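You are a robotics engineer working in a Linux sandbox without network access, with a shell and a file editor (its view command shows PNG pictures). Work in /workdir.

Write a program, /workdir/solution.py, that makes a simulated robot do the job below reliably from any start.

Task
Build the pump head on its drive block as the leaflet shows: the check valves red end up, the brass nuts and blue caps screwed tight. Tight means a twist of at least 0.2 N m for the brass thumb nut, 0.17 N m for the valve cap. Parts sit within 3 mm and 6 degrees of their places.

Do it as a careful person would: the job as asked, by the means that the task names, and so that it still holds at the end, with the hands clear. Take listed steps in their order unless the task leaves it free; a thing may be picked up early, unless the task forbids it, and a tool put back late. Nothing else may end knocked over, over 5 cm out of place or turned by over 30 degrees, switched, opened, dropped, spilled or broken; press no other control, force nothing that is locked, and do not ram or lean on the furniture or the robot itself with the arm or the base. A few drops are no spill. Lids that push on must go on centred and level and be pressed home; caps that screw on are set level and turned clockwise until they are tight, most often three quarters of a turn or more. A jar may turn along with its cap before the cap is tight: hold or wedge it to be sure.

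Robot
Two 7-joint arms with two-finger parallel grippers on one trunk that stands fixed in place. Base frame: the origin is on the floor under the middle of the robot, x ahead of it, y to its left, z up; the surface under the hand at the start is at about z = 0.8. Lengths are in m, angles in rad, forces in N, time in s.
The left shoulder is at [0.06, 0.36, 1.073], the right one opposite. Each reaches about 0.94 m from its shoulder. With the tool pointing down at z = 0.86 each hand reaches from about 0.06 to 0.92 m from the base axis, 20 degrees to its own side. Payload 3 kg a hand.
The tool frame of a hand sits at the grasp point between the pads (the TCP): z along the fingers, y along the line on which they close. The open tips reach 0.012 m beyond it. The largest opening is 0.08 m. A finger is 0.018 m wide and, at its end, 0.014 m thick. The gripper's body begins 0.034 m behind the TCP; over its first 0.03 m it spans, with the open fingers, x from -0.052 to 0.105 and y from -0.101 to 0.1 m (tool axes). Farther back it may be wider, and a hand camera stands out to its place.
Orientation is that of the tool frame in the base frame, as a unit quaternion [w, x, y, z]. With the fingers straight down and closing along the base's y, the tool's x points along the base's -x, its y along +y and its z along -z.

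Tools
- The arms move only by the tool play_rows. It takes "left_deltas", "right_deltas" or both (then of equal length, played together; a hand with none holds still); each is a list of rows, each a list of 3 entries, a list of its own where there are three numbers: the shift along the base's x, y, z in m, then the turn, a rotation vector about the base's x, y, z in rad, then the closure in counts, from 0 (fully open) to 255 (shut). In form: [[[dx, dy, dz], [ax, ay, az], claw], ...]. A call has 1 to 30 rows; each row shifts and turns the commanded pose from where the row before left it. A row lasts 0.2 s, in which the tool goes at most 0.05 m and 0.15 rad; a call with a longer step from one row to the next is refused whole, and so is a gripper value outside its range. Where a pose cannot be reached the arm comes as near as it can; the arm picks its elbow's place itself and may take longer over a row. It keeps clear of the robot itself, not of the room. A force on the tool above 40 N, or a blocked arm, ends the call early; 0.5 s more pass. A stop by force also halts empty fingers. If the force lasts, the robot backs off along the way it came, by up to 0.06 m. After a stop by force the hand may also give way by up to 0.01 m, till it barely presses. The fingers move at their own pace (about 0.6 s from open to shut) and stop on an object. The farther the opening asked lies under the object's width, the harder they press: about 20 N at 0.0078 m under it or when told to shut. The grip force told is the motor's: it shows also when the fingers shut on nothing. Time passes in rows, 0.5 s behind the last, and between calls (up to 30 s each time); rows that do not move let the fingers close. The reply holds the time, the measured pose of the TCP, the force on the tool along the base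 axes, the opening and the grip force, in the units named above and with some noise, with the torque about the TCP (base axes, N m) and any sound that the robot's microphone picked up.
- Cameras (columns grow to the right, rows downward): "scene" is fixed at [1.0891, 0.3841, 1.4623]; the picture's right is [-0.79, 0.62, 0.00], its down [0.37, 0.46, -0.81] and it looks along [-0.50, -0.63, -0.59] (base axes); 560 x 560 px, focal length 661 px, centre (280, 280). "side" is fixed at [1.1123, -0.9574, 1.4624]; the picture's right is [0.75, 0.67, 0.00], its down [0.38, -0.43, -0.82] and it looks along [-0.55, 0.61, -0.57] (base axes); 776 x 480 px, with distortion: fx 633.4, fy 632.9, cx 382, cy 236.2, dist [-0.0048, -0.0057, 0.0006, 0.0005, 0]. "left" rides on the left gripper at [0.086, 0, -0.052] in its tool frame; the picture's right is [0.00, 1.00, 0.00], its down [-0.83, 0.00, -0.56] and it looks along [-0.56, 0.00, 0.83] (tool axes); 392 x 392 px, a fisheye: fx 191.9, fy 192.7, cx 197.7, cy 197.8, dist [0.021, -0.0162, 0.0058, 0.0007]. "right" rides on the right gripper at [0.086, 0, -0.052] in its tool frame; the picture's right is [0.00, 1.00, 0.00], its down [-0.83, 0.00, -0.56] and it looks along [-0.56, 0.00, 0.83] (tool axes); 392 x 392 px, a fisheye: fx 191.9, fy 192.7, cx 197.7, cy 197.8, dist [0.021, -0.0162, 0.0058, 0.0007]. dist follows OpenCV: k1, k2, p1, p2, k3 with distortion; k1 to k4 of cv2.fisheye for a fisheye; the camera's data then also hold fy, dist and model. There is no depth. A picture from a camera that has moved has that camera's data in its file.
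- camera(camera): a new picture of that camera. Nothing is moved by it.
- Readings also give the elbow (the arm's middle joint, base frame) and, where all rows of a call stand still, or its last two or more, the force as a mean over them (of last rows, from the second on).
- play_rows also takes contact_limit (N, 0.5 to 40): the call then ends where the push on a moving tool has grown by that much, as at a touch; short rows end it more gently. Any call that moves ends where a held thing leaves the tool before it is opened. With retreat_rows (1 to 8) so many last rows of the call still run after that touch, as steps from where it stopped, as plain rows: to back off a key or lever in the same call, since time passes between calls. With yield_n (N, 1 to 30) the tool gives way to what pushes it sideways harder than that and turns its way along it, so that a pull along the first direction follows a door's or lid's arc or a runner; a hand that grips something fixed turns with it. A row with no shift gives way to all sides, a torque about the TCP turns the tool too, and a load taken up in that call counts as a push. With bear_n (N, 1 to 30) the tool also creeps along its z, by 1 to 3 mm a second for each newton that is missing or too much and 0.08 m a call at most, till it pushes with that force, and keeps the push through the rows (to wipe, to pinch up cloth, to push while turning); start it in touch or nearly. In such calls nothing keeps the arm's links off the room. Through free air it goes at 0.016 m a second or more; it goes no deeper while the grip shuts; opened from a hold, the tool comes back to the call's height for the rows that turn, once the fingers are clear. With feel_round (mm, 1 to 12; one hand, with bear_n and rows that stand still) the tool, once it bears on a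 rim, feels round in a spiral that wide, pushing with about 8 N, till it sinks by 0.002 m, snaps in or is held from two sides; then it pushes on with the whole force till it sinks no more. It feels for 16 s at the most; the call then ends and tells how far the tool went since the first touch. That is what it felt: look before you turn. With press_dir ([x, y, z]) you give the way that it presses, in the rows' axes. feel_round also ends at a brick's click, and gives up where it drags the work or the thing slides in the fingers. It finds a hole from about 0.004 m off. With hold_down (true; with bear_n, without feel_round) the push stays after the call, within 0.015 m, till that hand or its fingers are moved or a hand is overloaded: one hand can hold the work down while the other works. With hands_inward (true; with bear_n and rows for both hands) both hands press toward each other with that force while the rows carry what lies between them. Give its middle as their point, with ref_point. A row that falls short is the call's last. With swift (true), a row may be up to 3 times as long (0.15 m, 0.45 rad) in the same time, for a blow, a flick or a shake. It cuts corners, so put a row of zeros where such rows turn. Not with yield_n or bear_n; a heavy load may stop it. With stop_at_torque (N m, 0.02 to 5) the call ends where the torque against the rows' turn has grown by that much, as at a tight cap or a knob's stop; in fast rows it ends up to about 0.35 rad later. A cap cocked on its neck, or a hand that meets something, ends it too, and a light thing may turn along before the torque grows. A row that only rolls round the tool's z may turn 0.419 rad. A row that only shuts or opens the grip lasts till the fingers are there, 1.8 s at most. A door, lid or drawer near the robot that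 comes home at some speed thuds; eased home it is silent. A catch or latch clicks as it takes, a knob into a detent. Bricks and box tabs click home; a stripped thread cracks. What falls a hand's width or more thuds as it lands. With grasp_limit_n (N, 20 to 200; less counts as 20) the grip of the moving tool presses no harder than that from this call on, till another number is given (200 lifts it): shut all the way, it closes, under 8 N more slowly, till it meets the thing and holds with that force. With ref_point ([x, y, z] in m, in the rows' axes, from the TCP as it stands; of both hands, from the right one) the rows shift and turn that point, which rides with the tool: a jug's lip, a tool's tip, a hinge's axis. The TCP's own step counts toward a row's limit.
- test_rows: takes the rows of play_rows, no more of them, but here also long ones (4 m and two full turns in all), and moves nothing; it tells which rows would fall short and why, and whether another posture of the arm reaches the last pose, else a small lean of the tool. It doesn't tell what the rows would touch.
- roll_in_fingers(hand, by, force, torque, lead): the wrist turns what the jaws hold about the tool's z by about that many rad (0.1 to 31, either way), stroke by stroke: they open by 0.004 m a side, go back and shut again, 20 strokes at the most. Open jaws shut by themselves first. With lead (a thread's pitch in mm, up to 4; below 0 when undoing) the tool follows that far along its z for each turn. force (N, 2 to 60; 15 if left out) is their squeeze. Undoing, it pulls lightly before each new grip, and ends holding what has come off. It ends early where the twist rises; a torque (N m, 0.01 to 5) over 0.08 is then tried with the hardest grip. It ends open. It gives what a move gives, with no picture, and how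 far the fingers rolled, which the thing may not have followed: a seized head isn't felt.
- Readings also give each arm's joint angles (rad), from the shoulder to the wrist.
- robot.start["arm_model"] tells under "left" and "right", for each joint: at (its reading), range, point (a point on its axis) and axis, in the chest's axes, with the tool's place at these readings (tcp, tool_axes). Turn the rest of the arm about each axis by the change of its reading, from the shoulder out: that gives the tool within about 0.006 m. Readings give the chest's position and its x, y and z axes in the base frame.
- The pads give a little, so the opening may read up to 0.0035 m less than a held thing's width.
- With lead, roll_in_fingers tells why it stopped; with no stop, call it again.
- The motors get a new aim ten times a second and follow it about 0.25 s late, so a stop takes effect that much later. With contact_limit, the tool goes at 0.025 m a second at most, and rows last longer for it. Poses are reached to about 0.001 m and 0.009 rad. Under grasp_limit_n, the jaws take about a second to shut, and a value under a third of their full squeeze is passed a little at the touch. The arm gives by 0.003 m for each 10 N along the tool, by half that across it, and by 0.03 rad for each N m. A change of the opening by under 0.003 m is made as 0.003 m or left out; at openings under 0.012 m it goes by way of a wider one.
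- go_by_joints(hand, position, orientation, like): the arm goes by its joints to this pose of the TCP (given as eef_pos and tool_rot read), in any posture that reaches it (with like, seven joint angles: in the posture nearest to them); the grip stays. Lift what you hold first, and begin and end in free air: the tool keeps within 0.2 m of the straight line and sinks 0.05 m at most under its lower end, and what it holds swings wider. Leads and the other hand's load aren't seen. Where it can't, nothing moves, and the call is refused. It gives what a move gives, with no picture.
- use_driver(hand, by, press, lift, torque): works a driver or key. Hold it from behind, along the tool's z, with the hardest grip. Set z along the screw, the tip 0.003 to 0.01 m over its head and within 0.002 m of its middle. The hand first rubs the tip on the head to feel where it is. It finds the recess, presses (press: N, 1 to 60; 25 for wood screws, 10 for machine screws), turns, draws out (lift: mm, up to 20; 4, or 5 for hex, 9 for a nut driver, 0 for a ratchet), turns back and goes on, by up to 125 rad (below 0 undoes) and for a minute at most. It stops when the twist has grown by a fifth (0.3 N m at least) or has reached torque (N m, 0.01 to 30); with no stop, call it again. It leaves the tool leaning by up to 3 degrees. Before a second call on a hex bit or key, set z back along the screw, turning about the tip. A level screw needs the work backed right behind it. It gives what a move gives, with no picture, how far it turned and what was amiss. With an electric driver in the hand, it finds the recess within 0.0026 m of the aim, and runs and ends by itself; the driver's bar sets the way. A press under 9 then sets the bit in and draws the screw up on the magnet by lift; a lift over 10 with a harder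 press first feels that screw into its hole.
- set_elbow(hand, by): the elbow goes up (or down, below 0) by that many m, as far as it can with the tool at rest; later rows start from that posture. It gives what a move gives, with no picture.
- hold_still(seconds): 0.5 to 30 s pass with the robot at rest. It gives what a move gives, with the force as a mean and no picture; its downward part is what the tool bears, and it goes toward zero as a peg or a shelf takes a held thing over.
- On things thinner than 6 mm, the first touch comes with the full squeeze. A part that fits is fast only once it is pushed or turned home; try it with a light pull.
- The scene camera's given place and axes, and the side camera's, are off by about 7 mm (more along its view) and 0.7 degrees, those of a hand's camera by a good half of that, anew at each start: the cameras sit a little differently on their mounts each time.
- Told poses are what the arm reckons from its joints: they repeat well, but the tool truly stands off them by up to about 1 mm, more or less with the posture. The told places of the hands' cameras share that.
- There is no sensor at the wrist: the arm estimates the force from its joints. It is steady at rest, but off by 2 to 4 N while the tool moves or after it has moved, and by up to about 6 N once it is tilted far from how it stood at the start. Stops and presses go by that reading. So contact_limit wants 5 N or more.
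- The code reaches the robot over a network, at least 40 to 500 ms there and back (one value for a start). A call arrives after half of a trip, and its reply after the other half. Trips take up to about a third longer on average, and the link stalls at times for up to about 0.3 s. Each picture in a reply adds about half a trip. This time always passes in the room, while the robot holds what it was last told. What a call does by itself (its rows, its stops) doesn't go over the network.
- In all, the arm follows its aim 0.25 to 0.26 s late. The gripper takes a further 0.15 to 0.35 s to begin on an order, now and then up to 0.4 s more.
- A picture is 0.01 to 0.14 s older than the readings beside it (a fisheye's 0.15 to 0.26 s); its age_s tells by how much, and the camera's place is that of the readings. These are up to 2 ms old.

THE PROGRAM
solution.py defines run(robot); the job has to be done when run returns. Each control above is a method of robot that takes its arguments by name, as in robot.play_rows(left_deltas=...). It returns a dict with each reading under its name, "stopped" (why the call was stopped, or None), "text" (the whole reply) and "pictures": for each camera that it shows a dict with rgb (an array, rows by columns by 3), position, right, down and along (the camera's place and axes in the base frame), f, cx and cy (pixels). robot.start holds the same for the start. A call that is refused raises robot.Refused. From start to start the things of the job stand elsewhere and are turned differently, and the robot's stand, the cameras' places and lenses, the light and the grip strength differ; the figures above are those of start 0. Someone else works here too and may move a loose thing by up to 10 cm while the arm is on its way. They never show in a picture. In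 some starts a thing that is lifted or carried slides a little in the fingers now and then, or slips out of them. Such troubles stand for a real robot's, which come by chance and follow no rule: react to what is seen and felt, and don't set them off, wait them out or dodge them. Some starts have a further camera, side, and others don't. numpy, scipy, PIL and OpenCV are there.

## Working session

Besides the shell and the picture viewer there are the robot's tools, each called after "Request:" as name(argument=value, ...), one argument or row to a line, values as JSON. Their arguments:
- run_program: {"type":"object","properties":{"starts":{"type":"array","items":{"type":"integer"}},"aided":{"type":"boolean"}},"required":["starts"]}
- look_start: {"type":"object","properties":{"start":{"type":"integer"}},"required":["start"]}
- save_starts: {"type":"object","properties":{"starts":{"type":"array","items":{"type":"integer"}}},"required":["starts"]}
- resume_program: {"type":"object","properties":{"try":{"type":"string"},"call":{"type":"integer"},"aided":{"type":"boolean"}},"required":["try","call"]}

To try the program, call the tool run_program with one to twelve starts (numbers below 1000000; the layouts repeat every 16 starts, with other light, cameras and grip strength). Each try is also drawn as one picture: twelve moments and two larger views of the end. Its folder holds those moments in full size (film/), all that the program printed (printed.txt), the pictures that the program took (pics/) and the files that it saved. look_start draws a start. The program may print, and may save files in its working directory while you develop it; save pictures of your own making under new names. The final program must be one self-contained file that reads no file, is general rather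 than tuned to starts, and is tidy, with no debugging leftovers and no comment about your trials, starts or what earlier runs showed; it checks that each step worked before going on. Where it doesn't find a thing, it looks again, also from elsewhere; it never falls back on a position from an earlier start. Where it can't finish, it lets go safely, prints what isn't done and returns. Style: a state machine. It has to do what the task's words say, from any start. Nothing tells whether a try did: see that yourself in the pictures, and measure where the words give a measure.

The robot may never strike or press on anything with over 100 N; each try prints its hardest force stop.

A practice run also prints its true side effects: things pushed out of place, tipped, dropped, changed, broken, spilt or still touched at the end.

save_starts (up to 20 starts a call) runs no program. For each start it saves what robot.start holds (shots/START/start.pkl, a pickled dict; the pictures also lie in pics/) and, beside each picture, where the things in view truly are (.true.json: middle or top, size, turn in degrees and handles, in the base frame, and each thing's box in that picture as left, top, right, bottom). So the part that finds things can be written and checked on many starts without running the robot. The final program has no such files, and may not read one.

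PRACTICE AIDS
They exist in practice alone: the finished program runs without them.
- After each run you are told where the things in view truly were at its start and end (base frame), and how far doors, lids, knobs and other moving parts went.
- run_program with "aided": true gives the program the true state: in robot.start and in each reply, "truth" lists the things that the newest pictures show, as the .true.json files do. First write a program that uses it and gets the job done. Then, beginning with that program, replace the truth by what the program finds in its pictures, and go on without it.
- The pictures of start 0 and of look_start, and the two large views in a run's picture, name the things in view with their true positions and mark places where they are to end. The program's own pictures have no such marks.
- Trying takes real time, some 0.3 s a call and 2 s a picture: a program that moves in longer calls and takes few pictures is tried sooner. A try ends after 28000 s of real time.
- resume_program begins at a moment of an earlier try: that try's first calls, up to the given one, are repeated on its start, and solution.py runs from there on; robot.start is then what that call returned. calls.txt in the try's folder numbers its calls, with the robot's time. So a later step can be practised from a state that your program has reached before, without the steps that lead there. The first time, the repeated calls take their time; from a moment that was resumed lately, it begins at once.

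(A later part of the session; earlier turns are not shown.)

```bash
cd /workdir; cat src/40_arm.py src/50_plan.py
```

```text
# ---------------------------------------------------------------------------- the arms

FULL_OPENING = 0.08
UPPER_ARM, FOREARM, ELBOW_SET = 0.3266, 0.3928, 0.0825
WRIST_BACK, WRIST_ASIDE = 0.207, 0.088
LINK_RADIUS, ELBOW_RADIUS = 0.052, 0.088
HAND_BOXES = [(np.array(low), np.array(high)) for low, high in (
    ((-0.023, -0.102, -0.055), (0.023, 0.102, -0.034)),  # palm
    ((-0.032, -0.102, -0.155), (0.032, 0.102, -0.055)),  # body
    ((-0.053, -0.019, -0.083), (-0.03, 0.019, -0.045)),  # box at the back
    ((0.068, -0.016, -0.083), (0.106, 0.016, -0.046)),  # camera
    ((0.03, -0.008, -0.1), (0.07, 0.008, -0.068)))]  # camera stalk
CARRY_HEIGHT = BENCH + 0.06
HIGH = BENCH + 0.34
STIFFNESS = 3300  # N for each m that the arm gives along the tool


def pose_of(stance):
    """The tool's pose for a stance: x, y, z, the heading of its camera side, lean and roll.

    The fingers lean toward the camera side, about the line on which they close.
    """
    pose = frame(stance[:3])
    pose[:3, :3] = Rotation.from_euler("ZYX", stance[3:] * [1, -1, 1] + [0, 0, math.pi]).as_matrix()
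    return pose


def stance_of(pose):
    yaw, pitch, roll = Rotation.from_matrix(pose[:3, :3]).as_euler("ZYX")
    return np.append(pose[:3, 3], [yaw, -pitch, wrap(roll - math.pi)])


def stance_at(point, yaw, lean=0.0, roll=0.0):
    return np.append(point, [yaw, lean, roll])


def stance_with_eye(eye, yaw, lean):
    return stance_at(eye - apply(pose_of(stance_at((0, 0, 0), yaw, lean)), CAMERA_AT), yaw, lean)


def raised(stance, by):
    return stance + [0, 0, by, 0, 0, 0]


def backed(stance, by):
    """The stance drawn back along the fingers."""
    return np.append(apply(pose_of(stance), (0, 0, -by)), stance[3:])


def between(a, b, shift=0.04, turn=0.14):
    """Evenly spaced stances from just after a up to b."""
    yaw, lean, roll = np.abs(b - a)[3:]
    count = max(1, math.ceil(norm(b[:3] - a[:3]) / shift), math.ceil(math.hypot(yaw + roll, lean) / turn))
    return [a + (b - a) * (i + 1) / count for i in range(count)]


def box_gap(points, low, high):
    beyond = np.maximum(low - points, points - high)
    return norm(np.maximum(beyond, 0)) + np.minimum(beyond.max(-1), 0)


def line_gap(points, a, b):
    along = np.clip((points - a) @ (b - a) / ((b - a) @ (b - a)), 0, 1)
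    return norm(points - a - along[:, None] * (b - a))


class Arm:
    """One arm: its reach, its room to move, its moves, its grip and its camera."""

    def __init__(self, robot, side, readings):
        self.robot, self.side, self.readings = robot, side, readings
        model = robot.start["arm_model"][side]
        self.shoulder = np.add(robot.start["chest position"], model["point"][0])
        sign = math.copysign(1, np.dot(model["axis"][6], model["tool_axes"][2]))
        self.roll_range = sorted(sign * limit for limit in model["range"][6])
        self.mount = Mount()
        self.aim = self.pose
        self.claw = 0
        self.held, self.hold = None, None

    # Readings

    def reading(self, name):
        return self.readings[f"{self.side}_{name}"]

    @property
    def pose(self):
        turn = Rotation.from_quat(np.roll(self.reading("tool_rot"), -1))
        return frame(self.reading("eef_pos"), turn.as_rotvec())

    @property
    def stance(self):
        return stance_of(self.aim)

    @property
    def opening(self):
        return self.reading("grip_width")

    @property
    def grips(self):
        """Whether the fingers press on something between them."""
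        return self.opening > 0.004 and self.reading("gripper_force") > 5

    @property
    def push(self):
        """The force with which the tool bears down."""
        return self.reading("force")[2]

    def call(self, control, **arguments):
        reply = getattr(self.robot, control)(**arguments)
        self.readings.update(reply)
        if self.held:
            self.held.pose = self.pose @ self.hold
        return reply

    def look(self):
        picture = self.call("camera", camera=self.side)["pictures"][self.side]
        return View(picture, self.mount, self.pose, self.opening)

    def viewpoint(self, target, cloud, yaw, lean, slant, distance, yaw_cost=0.5):
        """The clear stance nearest to a wish: to see `target` from so far, at such a slant."""
        grid = grid_of(yaw + np.arange(-12, 12) * math.tau / 24, {lean, -0.25, 0.0, 0.3, 0.6},
                       {slant, -0.6, -0.3, 0.0, 0.3, 0.6, 0.9}, distance * np.array([1, 1.2, 1.5, 1.9, 2.4]))
        off_centre = grid[:, 2] + grid[:, 1] - CAMERA_SLANT
        grid = grid[(off_centre > -0.68) & (off_centre < 0.35)]
        cost = np.abs(grid - [yaw, lean, slant, distance]) @ [yaw_cost, 1.0, 1.0, 1.5 / distance]
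        for yaw, lean, slant, distance in grid[np.argsort(cost)]:
            eye = target + distance * (math.sin(slant) * heading(yaw) + math.cos(slant) * UP)
            if norm(eye - self.shoulder) < 1.0:
                stance = stance_with_eye(eye, yaw, lean)
                if self.can_take(stance, cloud, 0.085):
                    return stance
        return None

    # Reach and room

    def posture(self, pose):
        """Wrist, elbow, stretch to spare and the wrist's angle to spare, with the elbow up."""
        axis = pose[:3, 2]
        hub = pose[:3, 3] - WRIST_BACK * axis
        inward = back = unit(self.shoulder - hub)
        for _ in range(3):
            aside = back + 0.6 * inward
            aside = unit(aside - (aside @ axis) * axis)
            wrist = hub + WRIST_ASIDE * aside
            span = math.dist(wrist, self.shoulder)
            ahead = (wrist - self.shoulder) / span
            above = unit(UP - ahead[2] * ahead)
            out = (span ** 2 + UPPER_ARM ** 2 - FOREARM ** 2) / (2 * span)
            elbow = self.shoulder + out * ahead + math.sqrt(max(UPPER_ARM ** 2 - out ** 2, 0)) * above
            back = unit(elbow + ELBOW_SET * above - wrist)
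        low, high = self.roll_range
        roll = math.atan2(-aside @ pose[:3, 1], aside @ pose[:3, 0])
        bend = math.atan2(back @ aside, -back @ axis)
        return (wrist, elbow, min(UPPER_ARM + FOREARM - span, span - 0.24),
                min((high - low) / 2 - abs(wrap(roll - (high + low) / 2)), bend + 0.3))

    def easy_yaw(self, point):
        """The heading of the camera side with which the wrist is in the middle of its range."""
        return bearing(point, self.shoulder) - sum(self.roll_range) / 2

    def turn_to(self, yaw):
        """How far the upright tool has to turn to a heading, the way round that the wrist allows."""
        easy = self.easy_yaw(self.stance[:3])
        return wrap(yaw - easy) - wrap(self.stance[3] - easy)

    def spare_reach(self, stance):
        """How much farther the arm could stretch here; below 0 where it can't take the stance."""
        _, _, stretch, angle = self.posture(pose_of(stance))
        return stretch if angle > 0.12 else -1.0

    def room(self, stance, cloud, opening, load=True):
        """The least gap from the arm (and its load) to a cloud of points, and to the bench."""
        pose = pose_of(stance)
        low, high = np.array(HAND_BOXES + finger_boxes(opening)).transpose(1, 0, 2)
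        floor = pose[2, 3] + np.minimum(low * pose[2, :3], high * pose[2, :3]).sum(1).min() - BENCH
        local = (cloud - pose[:3, 3]) @ pose[:3, :3]
        local = local[box_gap(local, low.min(0), high.max(0)) < (0.07 if self.held else 0.02)]
        gaps = [box_gap(local[:, None], low, high).min(initial=0.02)]
        if self.held and load:
            shape, inside = self.held.shape, apply(inverse(self.hold), local)
            gaps.append(box_gap(inside, shape.low, shape.high).min(initial=0.03) - 0.01)
        wrist, elbow, _, _ = self.posture(pose)
        tall = cloud[cloud[:, 2] > min(wrist[2], pose[2, 3] - 0.15 * pose[2, 2]) - 0.1]
        cheek = wrist + 0.08 * unit(np.cross(pose[:3, 2], wrist - pose[:3, 3]))
        for a, b in ((apply(pose, (0, 0, -0.15)), apply(pose, (0, 0, -0.24))),
                     (wrist, cheek), (cheek, elbow), ((wrist + elbow) / 2, elbow)):
            gaps.append(line_gap(tall, a, b).min(initial=1.0) - LINK_RADIUS)
        across = 0.05 * unit(np.cross(UP, elbow - self.shoulder))
        for a, b in ((elbow - across, elbow + across), (self.shoulder + 0.12 * UP, elbow)):
            gaps.append(line_gap(tall, a, b).min(initial=1.0) - ELBOW_RADIUS)
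        return min(gaps), floor

    def can_take(self, stance, cloud, over_bench=0.012):
        if self.spare_reach(stance) < 0.004:
            return False
        gap, floor = self.room(stance, cloud, self.opening)
        return gap > 0.012 and floor > over_bench

    def holding(self, part, hold, width):
        """A stand-in for this arm with a part in its fingers, to plan with."""
        arm = copy.copy(self)
        arm.readings = {**self.readings, f"{self.side}_grip_width": width}
        arm.held, arm.hold = part, hold
        return arm

    def lowest_point(self, stance):
        """The height of the finger tips, or of the load's underside."""
        tips = stance[2] - 0.015
        if not self.held:
            return tips
        return min(tips, apply(pose_of(stance) @ self.hold, self.held.shape.cloud)[:, 2].min())

    # Moves

    def rows(self, stances):
        poses = [self.aim] + [pose_of(stance) for stance in stances]
        return {f"{self.side}_deltas": [
            [(b[:3, 3] - a[:3, 3]).tolist(), turn_between(a, b).tolist(), self.claw]
            for a, b in zip(poses, poses[1:])]}

    def play(self, stances, **options):
        """Plays rows through the stances.  Returns why the robot stopped early, or None."""
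        for first in range(0, len(stances), 30):
            batch = stances[first:first + 30]
            reply = self.call("play_rows", **self.rows(batch), **options)
            if reply["stopped"] or "out of reach" in reply["text"]:
                self.aim = self.pose
                return reply["stopped"] or "out of reach"
            self.aim = pose_of(batch[-1])
        return None

    def glide(self, stances):
        """Goes through stances in free air, and comes to rest at the last."""
        for _ in range(3):
            stop = self.play(stances + stances[-1:] * 2)
            if stop:
                raise Trouble(f"the {self.side} arm did not get through ({stop})")
            if norm(self.pose[:3, 3] - stances[-1][:3]) < 0.002:
                return
            self.aim = self.pose
            stances = self.line_to(stances[-1])
        raise Trouble(f"the {self.side} arm fell short")

    def line_to(self, goal, step=0.02):
        start = self.stance
        return between(start, np.append(goal[:3], start[3:] + wrap(goal[3:] - start[3:])), step)

    def lifted(self, stance, height):
        """The stance raised to carry its load over the bench, and on to a height if in reach."""
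        stance = raised(stance, max(0.0, CARRY_HEIGHT - self.lowest_point(stance)))
        while stance[2] < height and self.spare_reach(raised(stance, 0.01)) > 0.002:
            stance = raised(stance, 0.01)
        return stance

    def routes(self, start, goal):
        """Ways to a goal, the plainest first: up, across (perhaps by a further point) and down."""
        turn = wrap(goal[3] - start[3])
        middle = (start[:2] + goal[:2]) / 2
        inward = unit(self.shoulder[:2] - middle)
        detours = [middle + inward * a + inward[::-1] * [b, -b] for a, b in (
            (0, 0), (0.1, 0), (-0.1, 0), (0.1, 0.15), (0.1, -0.15), (-0.15, 0.15), (-0.15, -0.15))]
        for height in BENCH + np.array([0, 0.1, 0.13, 0.16, 0.2, 0.25, 0.3, 0.35, 0.4]):
            ends = [(self.lifted(start, height), self.lifted(end, height), end) for end in (
                goal + [0, 0, 0, start[3] + by - goal[3], 0, 0]
                for by in (turn, turn - math.copysign(math.tau, turn)))]
            yield from ends
            if height > BENCH + 0.15:
                for (first, last, end), detour, share in itertools.product(ends, detours, (1, 0, 0.5)):
                    turned = (first + share * (last - first))[3:]
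                    yield first, np.concatenate([detour, [height], turned]), last, end

    def clear_ways(self, start, goal, cloud, most=None):
        """The routes to a goal that are within reach and clear of the cloud, row by row."""
        for first, *further, end in itertools.islice(self.routes(start, goal), most):
            legs = zip([first] + further, further)
            across = [first] + [s for a, b in legs for s in between(a, b, 0.02, 0.1)]
            upward = between(start, first, 0.02)[1:] + between(across[-1], end, 0.02)
            if (all(self.spare_reach(s) > 0.001 for s in across + upward)
                    and all(min(self.room(s, cloud, self.opening)) > 0.01 for s in across)
                    and all(self.room(s, cloud, self.opening, False)[0] > 0 for s in upward)):
                corners, way = [start, first] + further + [end], []
                for a, b in zip(corners, corners[1:]):
                    if norm(b - a) > 1e-4:
                        way += between(a, b, 0.04 if norm((b - a)[:2]) > 1e-4 else 0.025) + [b]
                yield way or [end]

    def try_travel(self, goal, cloud):
        """Goes to a stance by a clear way.  Tells whether there was one."""
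        for way in itertools.islice(self.clear_ways(self.stance, goal, cloud), 12):
            if "every row is in reach" in self.robot.test_rows(**self.rows(thinned(np.array(way), 30)))["text"]:
                self.glide(way)
                sag = self.posture(self.pose)[1][2] - self.reading("elbow")[2]
                if sag > 0.04:
                    self.call("set_elbow", hand=self.side, by=float(sag))
                return True
        return False

    def travel(self, goal, cloud):
        if not self.try_travel(goal, cloud):
            raise Trouble(f"the {self.side} arm has no clear way")

    def settle(self, goal):
        """Trims the pose in free air.  The arm ignores tiny steps, so each goes by a small hop."""
        target = pose_of(goal)
        self.play(self.line_to(goal))
        for _ in range(3):
            miss, twist = self.pose[:3, 3] - goal[:3], turn_between(target, self.pose)
            if norm(miss * [1, 1, 0.4]) < 0.0005 and norm(twist * [0.5, 0.5, 1]) < 0.004:
                return
            self.aim = nudged(target, 0.7 * miss, 0.7 * twist)
            self.play([goal + [0, 0, 0.003, 0.02, 0, 0], goal])

    def feel_toward(self, goal, step=0.004, limit=7):
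        """Goes straight to a stance close by, till it touches.  Returns how far it fell short."""
        short = norm(self.pose[:3, 3] - goal[:3])
        for attempt in range(4):
            stop = self.play(self.line_to(goal, step), contact_limit=limit)
            before, short = short, norm(self.pose[:3, 3] - goal[:3])
            if not stop or short < 0.0015 or (attempt and short > before - 0.001):
                break
            step = 0.002
        return short

    def feel_round(self):
        """Bears down lightly and feels for the hole under the load."""
        stop = self.play([self.stance] * 3, bear_n=8, press_dir=[0, 0, -1], feel_round=3)
        self.aim = self.pose if stop else nudged(self.pose, -UP * max(0.0, self.push) / STIFFNESS)

    def press(self, force):
        """Goes down step by step till it bears with about that force."""
        for _ in range(10):
            missing = min(force - self.push, 12)
            if missing < 2.5:
                return
            if self.play([raised(self.stance, -missing / STIFFNESS)]):
                break
        raise Trouble(f"the {self.side} hand could not press as it should")

    def rise(self, by):
        self.glide(between(self.stance, raised(self.stance, by), 0.015))

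    def roll_by(self, angle, lift=0.0, step=0.35, **options):
        """Turns the upright tool on the spot.  Tells whether a twist stopped it."""
        stop = self.play(between(self.stance, self.stance + [0, 0, lift, angle, 0, 0], turn=step), **options)
        if stop and not options:
            raise Trouble(f"the {self.side} wrist did not get round ({stop})")
        return bool(stop) and "torque" in stop

    def roll_to(self, goal):
        """Turns the empty hand on the spot and then shifts it a little, to a stance."""
        if norm(self.pose[:3, 3] - self.aim[:3, 3]) > 0.0015:
            self.aim = self.pose
        self.roll_by(self.turn_to(goal[3]))
        self.play(self.line_to(goal, 0.01))

    def open_to(self, opening):
        self.claw = int(np.clip(round(255 * (1 - opening / FULL_OPENING)), 0, 255))
        self.play([self.stance])

    def open_wide(self, cloud):
        """Opens the fingers all the way, at a height where they have the room."""
        if self.claw:
            by = next((by for by in np.arange(0, 0.2, 0.01)
                       if self.room(raised(self.stance, by), cloud, FULL_OPENING)[0] > 0.005), 0.2)
            if by:
                self.rise(by)
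            self.open_to(FULL_OPENING)

    def release(self, opening):
        self.held = None
        self.open_to(opening)

# ---------------------------------------------------------------------------- planning

# How each kind of part is gripped and fitted, in the leaflet's order.  `width` lies between the
# pads and `grip` is the height of the grasp point over the part's foot.  `places` lie along the
# block, on the `base` part.  The foot meets the base at the height `entry`, slides in as far as
# `stop` and ends at `seat`: by itself, along a thread of some `pitch` till it takes a `twist`,
# or under the finger tips, which then stand `tips` apart on its top.
Fitting = namedtuple("Fitting", "shape width grip places base entry stop seat tips pitch twist",
                     defaults=(0, 0, 0))
BORES, STUDS = (-BORE_X, BORE_X), (-STUD_X, STUD_X)
FITTINGS = (
    Fitting(PISTON, 0.0138, 0.037, BORES, BLOCK, 0.05, 0.036, 0.026),
    Fitting(PLATE, 0.032, 0.022, (0,), BLOCK, 0.105, 0.0525, 0.05),
    Fitting(SEAL, 0.0138, 0.0138, BORES, PLATE, 0.092, 0.069, 0.068),
    Fitting(HEAD, 0.032, 0.022, (0,), BLOCK, 0.105, 0.068, 0.068),
    Fitting(NUT, 0.0256, 0.016, STUDS, BLOCK, 0.105, 0.1018, 0.096, 0.016, 0.001, 0.2),
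    Fitting(VALVE, 0.0098, 0.026, BORES, HEAD, 0.11, 0.098, 0.096),
    Fitting(CAP, 0.0226, 0.024, BORES, HEAD, 0.12, 0.1084, 0.104, 0.013, 0.0015, 0.17),
    Fitting(LINK, 0.063, 0.025, (0,), HEAD, 0.13, 0.127, 0.122, 0.055))
LEANS = (0.0, 0.2, -0.2, 0.35, -0.35, 0.48, -0.48, 0.58, -0.58, 0.7, 0.8)
SLANTS = tuple(itertools.product(LEANS, (0.0, 0.12, -0.12, 0.24, -0.24)))
PLUMB, NEAR_PLUMB = ((0.0, 0.0),), ((0.0, 0.0), (0.2, 0.0), (-0.2, 0.0))
ALL_ROUND = np.arange(24) * math.tau / 24
PLAY = 0.017  # how much wider than a part the fingers open
PAD = 0.007  # how far beyond the grasp point the pads take hold
PLUG_WIDTH = 0.013
PINCH_OPENING = 0.05
STROKE = 3.0  # the most that the wrist turns in one go

Grasp = namedtuple("Grasp", "cost arm stance hold width")


def near(cloud, point, distance):
    return cloud[norm(cloud[:, :2] - point[:2]) < distance]


def turns_of(shape):
    """The turns about its axis that leave a part looking the same."""
    return ALL_ROUND if shape.is_round else np.array([0, math.pi])


def over_bench(arm, stance, opening):
    """The stance, raised if the hand would otherwise touch the bench."""
    return raised(stance, max(0.0, 0.0018 - arm.room(stance, np.zeros((0, 3)), opening)[1]))


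def handles(fitting):
    """Where a part can be gripped: the offset along it, the camera side's heading, and the width."""
    shape, width = fitting.shape, fitting.width
    if shape is LINK:
        return ([(0, yaw + math.pi / 2, width) for yaw in turns_of(shape)]
                + [(x, yaw, PLUG_WIDTH) for x in BORES for yaw in ALL_ROUND])
    offsets = {PLATE: (0, 0.008, -0.008, 0.02, -0.02, 0.035, -0.035), HEAD: (0, 0.006, -0.006)}
    return [(x, yaw, width) for x in offsets.get(shape, (0,)) for yaw in turns_of(shape)]


def grasps(arm, part, fitting, cloud, slants=SLANTS, gap=0.003):
    """The clear ways for an arm to grip a part, the plainest first.

    A grasp that is rolled tips the part as the pads close on it.
    """
    easy = arm.easy_yaw(part.middle) - yaw_of(part.pose)
    for cost, x, yaw, width, lean, roll in sorted(
            (max(lean, -1.5 * lean) + 5 * abs(roll) + 15 * abs(x) + 0.08 * abs(wrap(yaw - easy)),
             x, yaw, width, lean, roll)
            for (x, yaw, width), (lean, roll) in itertools.product(handles(fitting), slants)):
        point = apply(part.pose, (x, 0, fitting.grip - PAD))
        stance = backed(stance_at(point, yaw + yaw_of(part.pose), lean, roll), PAD)
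        if arm.spare_reach(stance) < gap or arm.spare_reach(raised(stance, 0.07)) < gap:
            continue
        stance = over_bench(arm, stance, width + PLAY)
        if all(arm.room(raised(stance, by), cloud, width + PLAY, False)[0] > gap for by in (0, 0.02, 0.04, 0.06)):
            level = nudged(pose_of(stance), turn=-roll * pose_of(stance)[:3, 0],
                           about=apply(pose_of(stance), (0, 0, PAD)))
            yield Grasp(cost, arm, stance, inverse(level) @ part.pose, width)


def placings(arm, shape, hold, pose, cloud, opening, rise, yaw, gap=0.002):
    """The turns about its axis in which a held part can be put at a pose, those near `yaw` first."""
    stances = {turn: stance_of(pose @ upright(0, 0, 0, turn) @ inverse(hold)) for turn in turns_of(shape)}
    for turn in sorted(stances, key=lambda t: abs(wrap(stances[t][3] - yaw))):
        way = [raised(stances[turn], by) for by in (0, rise / 3, rise)]
        if (all(arm.spare_reach(stance) > gap for stance in way)
                and all(arm.room(stance, cloud, opening, False)[0] > gap for stance in way)):
            yield turn


def side_gap(shape, pose, cloud):
    """The room around a shape that stands on the bench."""
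    return box_gap(apply(inverse(pose), cloud) * [1, 1, 0], shape.low, shape.high).min(initial=1.0)


def free_spots(shape, start, builder, cloud):
    """Poses on the bench with room for a part, in the builder's reach, the nearest first."""
    spots = grid_of(np.arange(0.44, 0.84, 0.02), np.arange(-0.6, 0.61, 0.02), [BENCH])
    away = norm((spots - builder.shoulder)[:, :2])
    spots = spots[(away > 0.42) & (away < 0.77)]
    gaps = KDTree(cloud[:, :2]).query(spots[:, :2])[0]
    cost = norm(spots - start[:3, 3]) + 2 * np.maximum(0.07 - gaps, 0)
    turns = (0,) if shape.is_round else np.array([0, 1, -1, 2, -2, 3]) * math.pi / 6
    for spot, gap in zip(spots[np.argsort(cost)], gaps[np.argsort(cost)]):
        for turn in turns if gap > 0.04 else ():
            pose = upright(*spot, yaw_of(start) + turn)
            if side_gap(shape, pose, near(cloud, spot, 0.15)) > 0.025:
                yield pose


def clear_sector(arm, stance, sink, cloud, opening):
    """The headings between which the hand can turn on the spot while it sinks by so much."""
    def clear(yaw):
        turned = stance_at(stance[:3], yaw)
        return all(arm.spare_reach(s) > 0.001 and arm.room(s, cloud, opening, False)[0] > 0.0015
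                   for s in (turned, raised(turned, -sink)))

    low, high = ([stance[3], *itertools.takewhile(clear, stance[3] + sign * ALL_ROUND[1:])][-1]
                 for sign in BOTH)
    easy = stance[3] + wrap(arm.easy_yaw(stance[:3]) - stance[3])
    middle = min(max(easy, low + STROKE / 2), high - STROKE / 2)
    return max(low, middle - STROKE / 2), min(high, middle + STROKE / 2)


def touching(arm, point):
    """The least leaning stance in which the shut finger tips touch a point from above."""
    outward = bearing(arm.shoulder, point)
    for lean in np.arange(0.3, 0.91, 0.05):
        stance = stance_at(point - 0.002 * heading(outward) + 0.015 * UP, outward, lean)
        if min(arm.spare_reach(raised(stance, by)) for by in (-0.004, 0.06)) > 0.002:
            return stance
    return None


def drag_way(arm, part, cloud):
    """The stances that draw a bar toward the arm by its top, so that nothing is in the way."""
    top = apply(part.pose, (0, 0, part.shape.solids[0].high[2]))
    inward = bearing(top, arm.shoulder)
    for length, beyond, turn in grid_of((0.09, 0.07, 0.05), (0.008, 0), (0, 0.3, -0.3, 0.6, -0.6)):
        shifts = np.linspace(0, length, 10)[:, None] * heading(inward + turn)
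        way = [touching(arm, top - beyond * heading(inward) + shift) for shift in shifts]
        if all(stance is not None and arm.room(stance, cloud, 0.0)[0] > 0.004
               and side_gap(part.shape, nudged(part.pose, shift), cloud) > 0.012
               for stance, shift in zip(way, shifts)):
            return way
    raise Trouble(f"the {part.shape.name} cannot be drawn nearer")


def leaflet_track(home, offset):
    """The leaflet's pose when slid outward by so much: square to the bench, along its near edge."""
    share = min(1.0, offset / 0.2)
    askew = wrap(2 * yaw_of(home) - math.pi) / 2
    return nudged(home, (-0.05 * share, math.copysign(offset, home[1, 3]), 0), -share * askew * UP)


def leaflet_way(arm, leaflet, home, offset, cloud):
    """The stances in which a hand that pinches the leaflet's inner edge slides it to an offset."""
    sheet = LEAFLET.solids[0]
    inner = -math.copysign(1, home[1, 0] * home[1, 3])
    offsets = np.linspace(abs(leaflet.pose[1, 3] - home[1, 3]), offset, 21)
    poses = [leaflet.pose] + [leaflet_track(home, by) for by in offsets[1:]]
    for slant, up, flip in grid_of((0.35, 0.5, 0.15), (-0.02, 0.01, -0.05, 0.04, 0.07), (1, -1)):
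        fingers, closing = np.array([-inner * math.cos(slant), -math.sin(slant), 0]), flip * inner * UP
        pinch = frame((inner * (sheet.high[0] - 0.008), up, sheet.low[2] / 2))
        pinch[:3, :3] = np.column_stack([np.cross(closing, fingers), closing, fingers])
        way = [stance_of(pose @ sheet.place @ pinch) for pose in poses]
        if all(arm.spare_reach(stance) > 0.004 and min(arm.room(stance, cloud, PINCH_OPENING)) > 0.012
               for stance in way + [backed(way[0], 0.05), backed(way[-1], 0.05)]):
            return way
    raise Trouble("the leaflet cannot be slid along")
```

```bash
cd /workdir; sed -n 1,330p src/60_job.py
```

```text
# ---------------------------------------------------------------------------- the job

ON_BLOCK = np.array([0.0006, 0.0006, 0.0004, 0.001, 0.001, 0.007])
SEATED = np.array([0.001, 0.001, 0.003, 0.002, 0.002, 0.01])
IN_HAND = np.array([0.0002, 0.0006, 0.0002, 0.002, 0.004, 0.003])
SLID = np.array([0.004, 0.0006, 0.004, 0.004, 0.1, 0.004])
OVERHEAD = 0.13
ASIDE = 0.4  # how far the leaflet is slid out of the way
TIPS = 0.012  # how far the finger tips reach beyond the grasp point
MOST_TRIES, MOST_TWISTS = 14, 4

# Places of the left camera over the bench (mirrored for the right one), high up and lower down.
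HIGH_LOOKS = ((0.45, 0.5, math.pi), (0.45, 0.15, math.pi), (0.72, 0.15, -1.57), (0.72, 0.5, -1.57))
LOW_LOOKS = ((0.48, 0.1), (0.66, 0.1), (0.85, 0.1), (0.85, 0.33), (0.66, 0.33), (0.48, 0.33),
             (0.52, 0.56), (0.78, 0.56))
# Looks at the block: heading against the way out from the shoulder, lean, slant and distance.
BLOCK_LOOKS = ((-1.57, 0, 0.55, 0.17), (3.14, 0, 0.55, 0.17), (3.14, 0.4, 0, 0.17),
               (3.14, -0.3, 0.8, 0.2), (1.57, 0, 0, 0.14), (1.57, 0, 0.55, 0.17))


def find_slide(shape, hold, views):
    """The pose between the pads that best explains the views of a part that may have slid."""
    finds = []
    for x, z, turn in grid_of((-0.004, 0, 0.004), (0, 0.004), (-0.2, 0, 0.2)):
        thing = Thing(shape, nudged(hold, (x, 0, z), (0, turn, 0), PAD * UP))
        fit([thing], views, SLID)
        finds.append(Find(support(thing, views), thing))
    return ranked(finds)[0]


class Job:
    """The state machine.  Each state is a method that returns the next state."""

    def __init__(self, robot):
        self.robot = robot
        readings = dict(robot.start)
        self.arms = [Arm(robot, side, readings) for side in ("left", "right")]
        self.arm = self.builder = None
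        self.scene = Scene()
        self.survey_views = []
        self.steps = [(fitting, x) for fitting in FITTINGS for x in fitting.places]
        self.fitting = self.x = self.part = self.grasp = self.spot = self.turn = None
        self.lost_at = self.leaflet_home = None
        self.tries = self.twists = 0

    def run(self):
        state = self.survey
        while state:
            try:
                state = state()
            except (Trouble, self.robot.Refused) as trouble:
                print(f"{state.__name__}: {trouble}")
                self.tries += 1
                state = self.recover
            if state and self.tries > MOST_TRIES:
                state = self.finish

    # Where things belong

    def base(self):
        return self.scene.all_of(self.fitting.base)[0]

    def place_at(self, height, turn=0.0):
        """The pose of the present part over its place, with its foot so high on the block."""
        base = self.base().pose
        x, y, _ = apply(base, (self.x, 0, 0))
        return upright(x, y, self.scene.block.pose[2, 3] + height, yaw_of(base) + turn)

    def holding_at(self, pose):
        return stance_of(pose @ inverse(self.arm.hold))

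    def foot_height(self):
        return self.part.pose[2, 3] - self.scene.block.pose[2, 3]

    def obstacles(self):
        return self.scene.cloud(*(arm.held for arm in self.arms))

    # Looking

    def nearest_arm(self, point):
        return min(self.arms, key=lambda arm: norm(arm.shoulder - point))

    def use(self, arm):
        """Makes this the working arm, with the other one out of its way."""
        if self.arm not in (arm, None):
            self.park(self.arm)
        self.arm = arm

    def park(self, arm):
        side = math.copysign(0.55, arm.shoulder[1])
        arm.travel(stance_at((0.46, side, HIGH + 0.04), math.pi), self.obstacles())

    def look_at(self, target, yaw=None, lean=0.3, slant=0.0, distance=0.24):
        """A view of a point, from as near to the wish as the arm can get; none if it can't."""
        arm, cloud = self.arm, self.obstacles()
        wish = (arm.stance[3], lean, slant, distance, 0.1) if yaw is None else (yaw, lean, slant, distance)
        stance = arm.viewpoint(target, cloud, *wish)
        return [arm.look()] if stance is not None and arm.try_travel(stance, cloud) else []

    def views_about(self, stance):
        """Views from both sides of a stance and then from the stance itself, where the arm ends."""
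        arm, cloud = self.arm, self.obstacles()
        while min(arm.room(stance, cloud, arm.opening)) < 0.011 and stance[2] < HIGH:
            stance = raised(stance, 0.005)
        ahead, aside = heading(stance[3] + np.array([0, math.pi / 2]))
        views = []
        for a, b, c in ((-0.06, 0.04, 0), (-0.06, -0.04, 0), (-0.06, 0, 0.02), (0, 0.06, 0),
                        (0, -0.06, 0), (0.04, 0.04, 0), (0.04, -0.04, 0), (0, 0, 0.05)):
            other = np.append(stance[:3] + a * ahead + b * aside + c * UP, stance[3:])
            if len(views) < 2 and arm.can_take(other, cloud) and arm.try_travel(other, cloud):
                views.append(self.look())
        arm.travel(stance, cloud)
        return views + [self.look()]

    def look(self):
        """A view from where the arm stands, in which any load has to sit as it did."""
        view = self.arm.look()
        if self.arm.held:
            self.check_hold(view)
        return view

    def check_hold(self, view):
        """Makes sure that the part still sits in the fingers as it did, and returns its hold."""
        arm = self.arm
        if abs(arm.opening - self.grasp.width) > 0.0035:
            raise Trouble(f"the {self.part.shape.name} is not in the fingers")
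        views = [view.in_hand()]
        kept = Thing(self.part.shape, arm.hold)
        fit([kept], views, IN_HAND, reach=3)
        note("hold", kept, views)
        merit, slid = find_slide(self.part.shape, arm.hold, views)
        note("slide", merit, slid, kept, views)
        moved = norm(apply(slid.pose, slid.shape.cloud) - kept.cloud()).max()
        if merit > support(kept, views) + 0.12 and moved > 0.0015:
            arm.hold = slid.pose
            raise Trouble(f"the {self.part.shape.name} has slid in the fingers")
        return kept.pose

    def lose(self, thing):
        print(f"the {thing.shape.name} is not where it was")
        self.lost_at = thing.middle
        self.tries += 1
        return self.search

    # Planning

    def ways_to_fit(self, hold, gap=0.002):
        fitting, builder = self.fitting, self.builder
        return placings(builder, fitting.shape, hold, self.place_at(fitting.stop),
                        self.scene.cloud(self.part), fitting.width + 0.009, OVERHEAD - fitting.stop,
                        builder.easy_yaw(self.scene.block.middle), gap)

    def direct_grasp(self, part, cloud, slants, gap):
        """The plainest grasp from which the builder can fit the part, or None."""
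        for grasp in grasps(self.builder, part, self.fitting, cloud, slants, gap):
            if (grasp.cost < 0.5 and grasp.width == self.fitting.width
                    and next(self.ways_to_fit(grasp.hold), None) is not None):
                return grasp
        return None

    def find_spot(self, arm, start):
        """A pose on the bench where a laden arm can put its part, for the builder to take."""
        shape, cloud = self.fitting.shape, self.scene.cloud(self.part)
        spots = itertools.islice(free_spots(shape, self.part.pose, self.builder, cloud), 400)
        poses = (pose @ upright(0, 0, 0, turn) for pose in spots for turn in itertools.islice(
            placings(arm, shape, arm.hold, pose, cloud, arm.opening + PLAY, 0.07, start[3], 0.008), 1))
        handy = (pose for pose in poses if self.direct_grasp(Thing(shape, pose), cloud, PLUMB, 0.01))
        for pose in itertools.islice(handy, 0, 40, 4):
            if next(arm.clear_ways(start, stance_of(pose @ inverse(arm.hold)), cloud, 12), None):
                return pose
        return None

    # States: finding the things

    def survey(self):
        """Looks over the bench from high up, for the block and the leaflet."""
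        self.arm, self.survey_views = None, []
        for arm in self.arms:
            arm.rise(max(0.0, HIGH - arm.stance[2]))
            self.park(arm)
        shift = 0.05 * heading(2.4 * self.tries) * bool(self.tries)
        for arm in self.arms:
            self.use(arm)
            side = math.copysign(1, arm.shoulder[1])
            for x, y, yaw in HIGH_LOOKS:
                stance = stance_with_eye(shift + (x, side * y, 0), side * yaw, 0.3)
                if arm.try_travel(raised(stance, HIGH - stance[2]), NOTHING):
                    self.survey_views.append(arm.look())
        self.scene.find_landmarks(self.survey_views)
        return self.calibrate

    def calibrate(self):
        """Looks at the block from all round with each camera."""
        block = self.scene.block
        self.survey_views = []
        for arm in reversed(self.arms):
            self.use(arm)
            top = apply(block.pose, (0, 0, 0.05))
            outward = bearing(arm.shoulder, top)
            views = [view for yaw, *wish in BLOCK_LOOKS for view in self.look_at(top, outward + yaw, *wish)]
            if len(views) < 3 or not self.scene.calibrate(block, views):
                raise Trouble(f"the {arm.side} camera does not agree with the drive block")
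            self.survey_views += views
        self.builder = self.nearest_arm(block.middle)
        return self.sweep

    def sweep(self):
        """Looks over the whole bench from lower down, and takes stock of the parts."""
        views, self.survey_views = self.survey_views, []
        shift = 0.05 * heading(2.4 * self.tries) * bool(self.tries)
        for arm in sorted(self.arms, key=lambda arm: arm is not self.arm):
            self.use(arm)
            arm.open_wide(self.obstacles())
            for x, y in LOW_LOOKS:
                views += self.look_at(shift + (x, math.copysign(y, arm.shoulder[1]), BENCH))
        self.scene.check_stock(views, WORK_AREA)
        self.scene.take_stock(views, WORK_AREA)
        if self.scene.missing() and self.tries < 2:
            self.tries += 1
            return self.sweep
        return self.choose

    def search(self):
        """Looks around the place where something went astray."""
        centre = np.append(self.lost_at[:2], BENCH)
        if not self.arm.held:
            if norm(centre - self.arm.shoulder) > 0.9:
                self.use(self.nearest_arm(centre))
            self.arm.open_wide(self.obstacles())
        views = self.look_at(centre, distance=0.2)
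        for angle in np.arange(4) * math.pi / 2 + 0.8 * self.tries:
            views += self.look_at(centre + 0.08 * heading(angle), distance=0.2)
        self.scene.check_stock(views, around(centre, 0.12), self.arm.held)
        self.scene.take_stock(views, around(centre, 0.2))
        return self.choose

    # States: fetching a part

    def choose(self):
        """Goes on with the present step, or takes up the next."""
        if not self.steps:
            return self.return_leaflet if self.leaflet_offset() > 0.02 else self.finish
        if self.arm.held:
            return self.carry
        if self.part and self.part.fitted:
            return self.inspect
        self.fitting, self.x = self.steps[0]
        if self.loose_parts():
            return self.plan
        print(f"no {self.fitting.shape.name} is known")
        self.tries += 3
        return self.sweep

    def loose_parts(self):
        """The parts of the present kind that are yet to be fitted, the handiest first."""
        loose = [thing for thing in self.scene.all_of(self.fitting.shape) if not thing.fitted]
        return sorted(loose, key=lambda thing: norm(thing.middle - self.scene.block.middle))

    def plan(self):
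        """Finds a grasp from which a part can be fitted, else one to bring it within reach."""
        cloud, self.spot = self.scene.cloud(), None
        for self.part in self.loose_parts():
            self.grasp = self.direct_grasp(self.part, cloud, PLUMB if self.fitting.pitch else NEAR_PLUMB, 0.004)
            if self.grasp:
                return self.approach
        for self.part in self.loose_parts():
            options = [grasp for arm in self.arms
                       for grasp in itertools.islice(grasps(arm, self.part, self.fitting, cloud), 6)]
            for grasp in sorted(options, key=lambda g: g.cost + 0.3 * (g.arm is not self.builder)):
                self.grasp = grasp
                self.spot = self.find_spot(grasp.arm.holding(self.part, grasp.hold, grasp.width), grasp.stance)
                if self.spot is not None:
                    return self.approach
        in_the_way = norm(self.scene.leaflet.middle - self.builder.shoulder) < 0.55
        return self.move_leaflet if in_the_way and self.leaflet_offset() < ASIDE / 2 else self.drag

    def approach(self):
        """Goes over the part and measures it from close by."""
        self.use(self.grasp.arm)
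        self.arm.open_wide(self.obstacles())
        part, before = self.part, self.part.pose
        views = self.views_about(raised(self.grasp.stance, 0.055))
        if not self.scene.measure(part, views):
            return self.lose(part)
        part.pose = upright(*part.pose[:3, 3], yaw_of(part.pose))
        self.grasp = self.grasp._replace(
            stance=stance_of(part.pose @ inverse(before) @ pose_of(self.grasp.stance)))
        return self.pick

    def pick(self):
        """Grips the part and lifts it."""
        arm, part, (_, _, stance, hold, width) = self.arm, self.part, self.grasp
        arm.open_to(width + PLAY)
        arm.glide(arm.line_to(raised(stance, 0.04)))
        if arm.feel_toward(stance, 0.005) > 0.004:
            raise Trouble(f"something is in the way of the {part.shape.name}")
        arm.settle(stance)
        view = arm.look()
        note("between", part, view)
        if support(part, [view], self.scene.things) < 0.2:
            raise Trouble(f"the {part.shape.name} is not between the fingers")
        arm.open_to(0)
        miss = apply(inverse(pose_of(stance)), arm.pose[:3, 3])
        arm.held, arm.hold = part, nudged(hold, -miss * [1, 0, 1])
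        arm.rise(0.025)
        arm.hold[1, 3] = self.check_hold(arm.look())[1, 3]
        return self.carry if self.spot is None else self.set_down

    def set_down(self):
        """Puts the part down on its free spot of the bench."""
        arm, part = self.arm, self.part
        stance = self.holding_at(self.spot)
        arm.travel(raised(stance, 0.015), self.obstacles())
        self.look()
        arm.feel_toward(raised(stance, -0.002), 0.002, 6)
        arm.release(self.grasp.width + PLAY)
        part.pose = upright(*part.pose[:2, 3], BENCH, yaw_of(part.pose))
        arm.rise(0.05)
        self.tries += 1
        return self.plan

    def drag(self):
        """Draws a bar that no hand can grip toward the robot, under the finger tips."""
        part = self.part
        if part.shape not in (PLATE, HEAD):
            raise Trouble(f"no hand can get at the {part.shape.name}")
        self.use(self.nearest_arm(part.middle))
        arm = self.arm
        arm.open_wide(self.obstacles())
```

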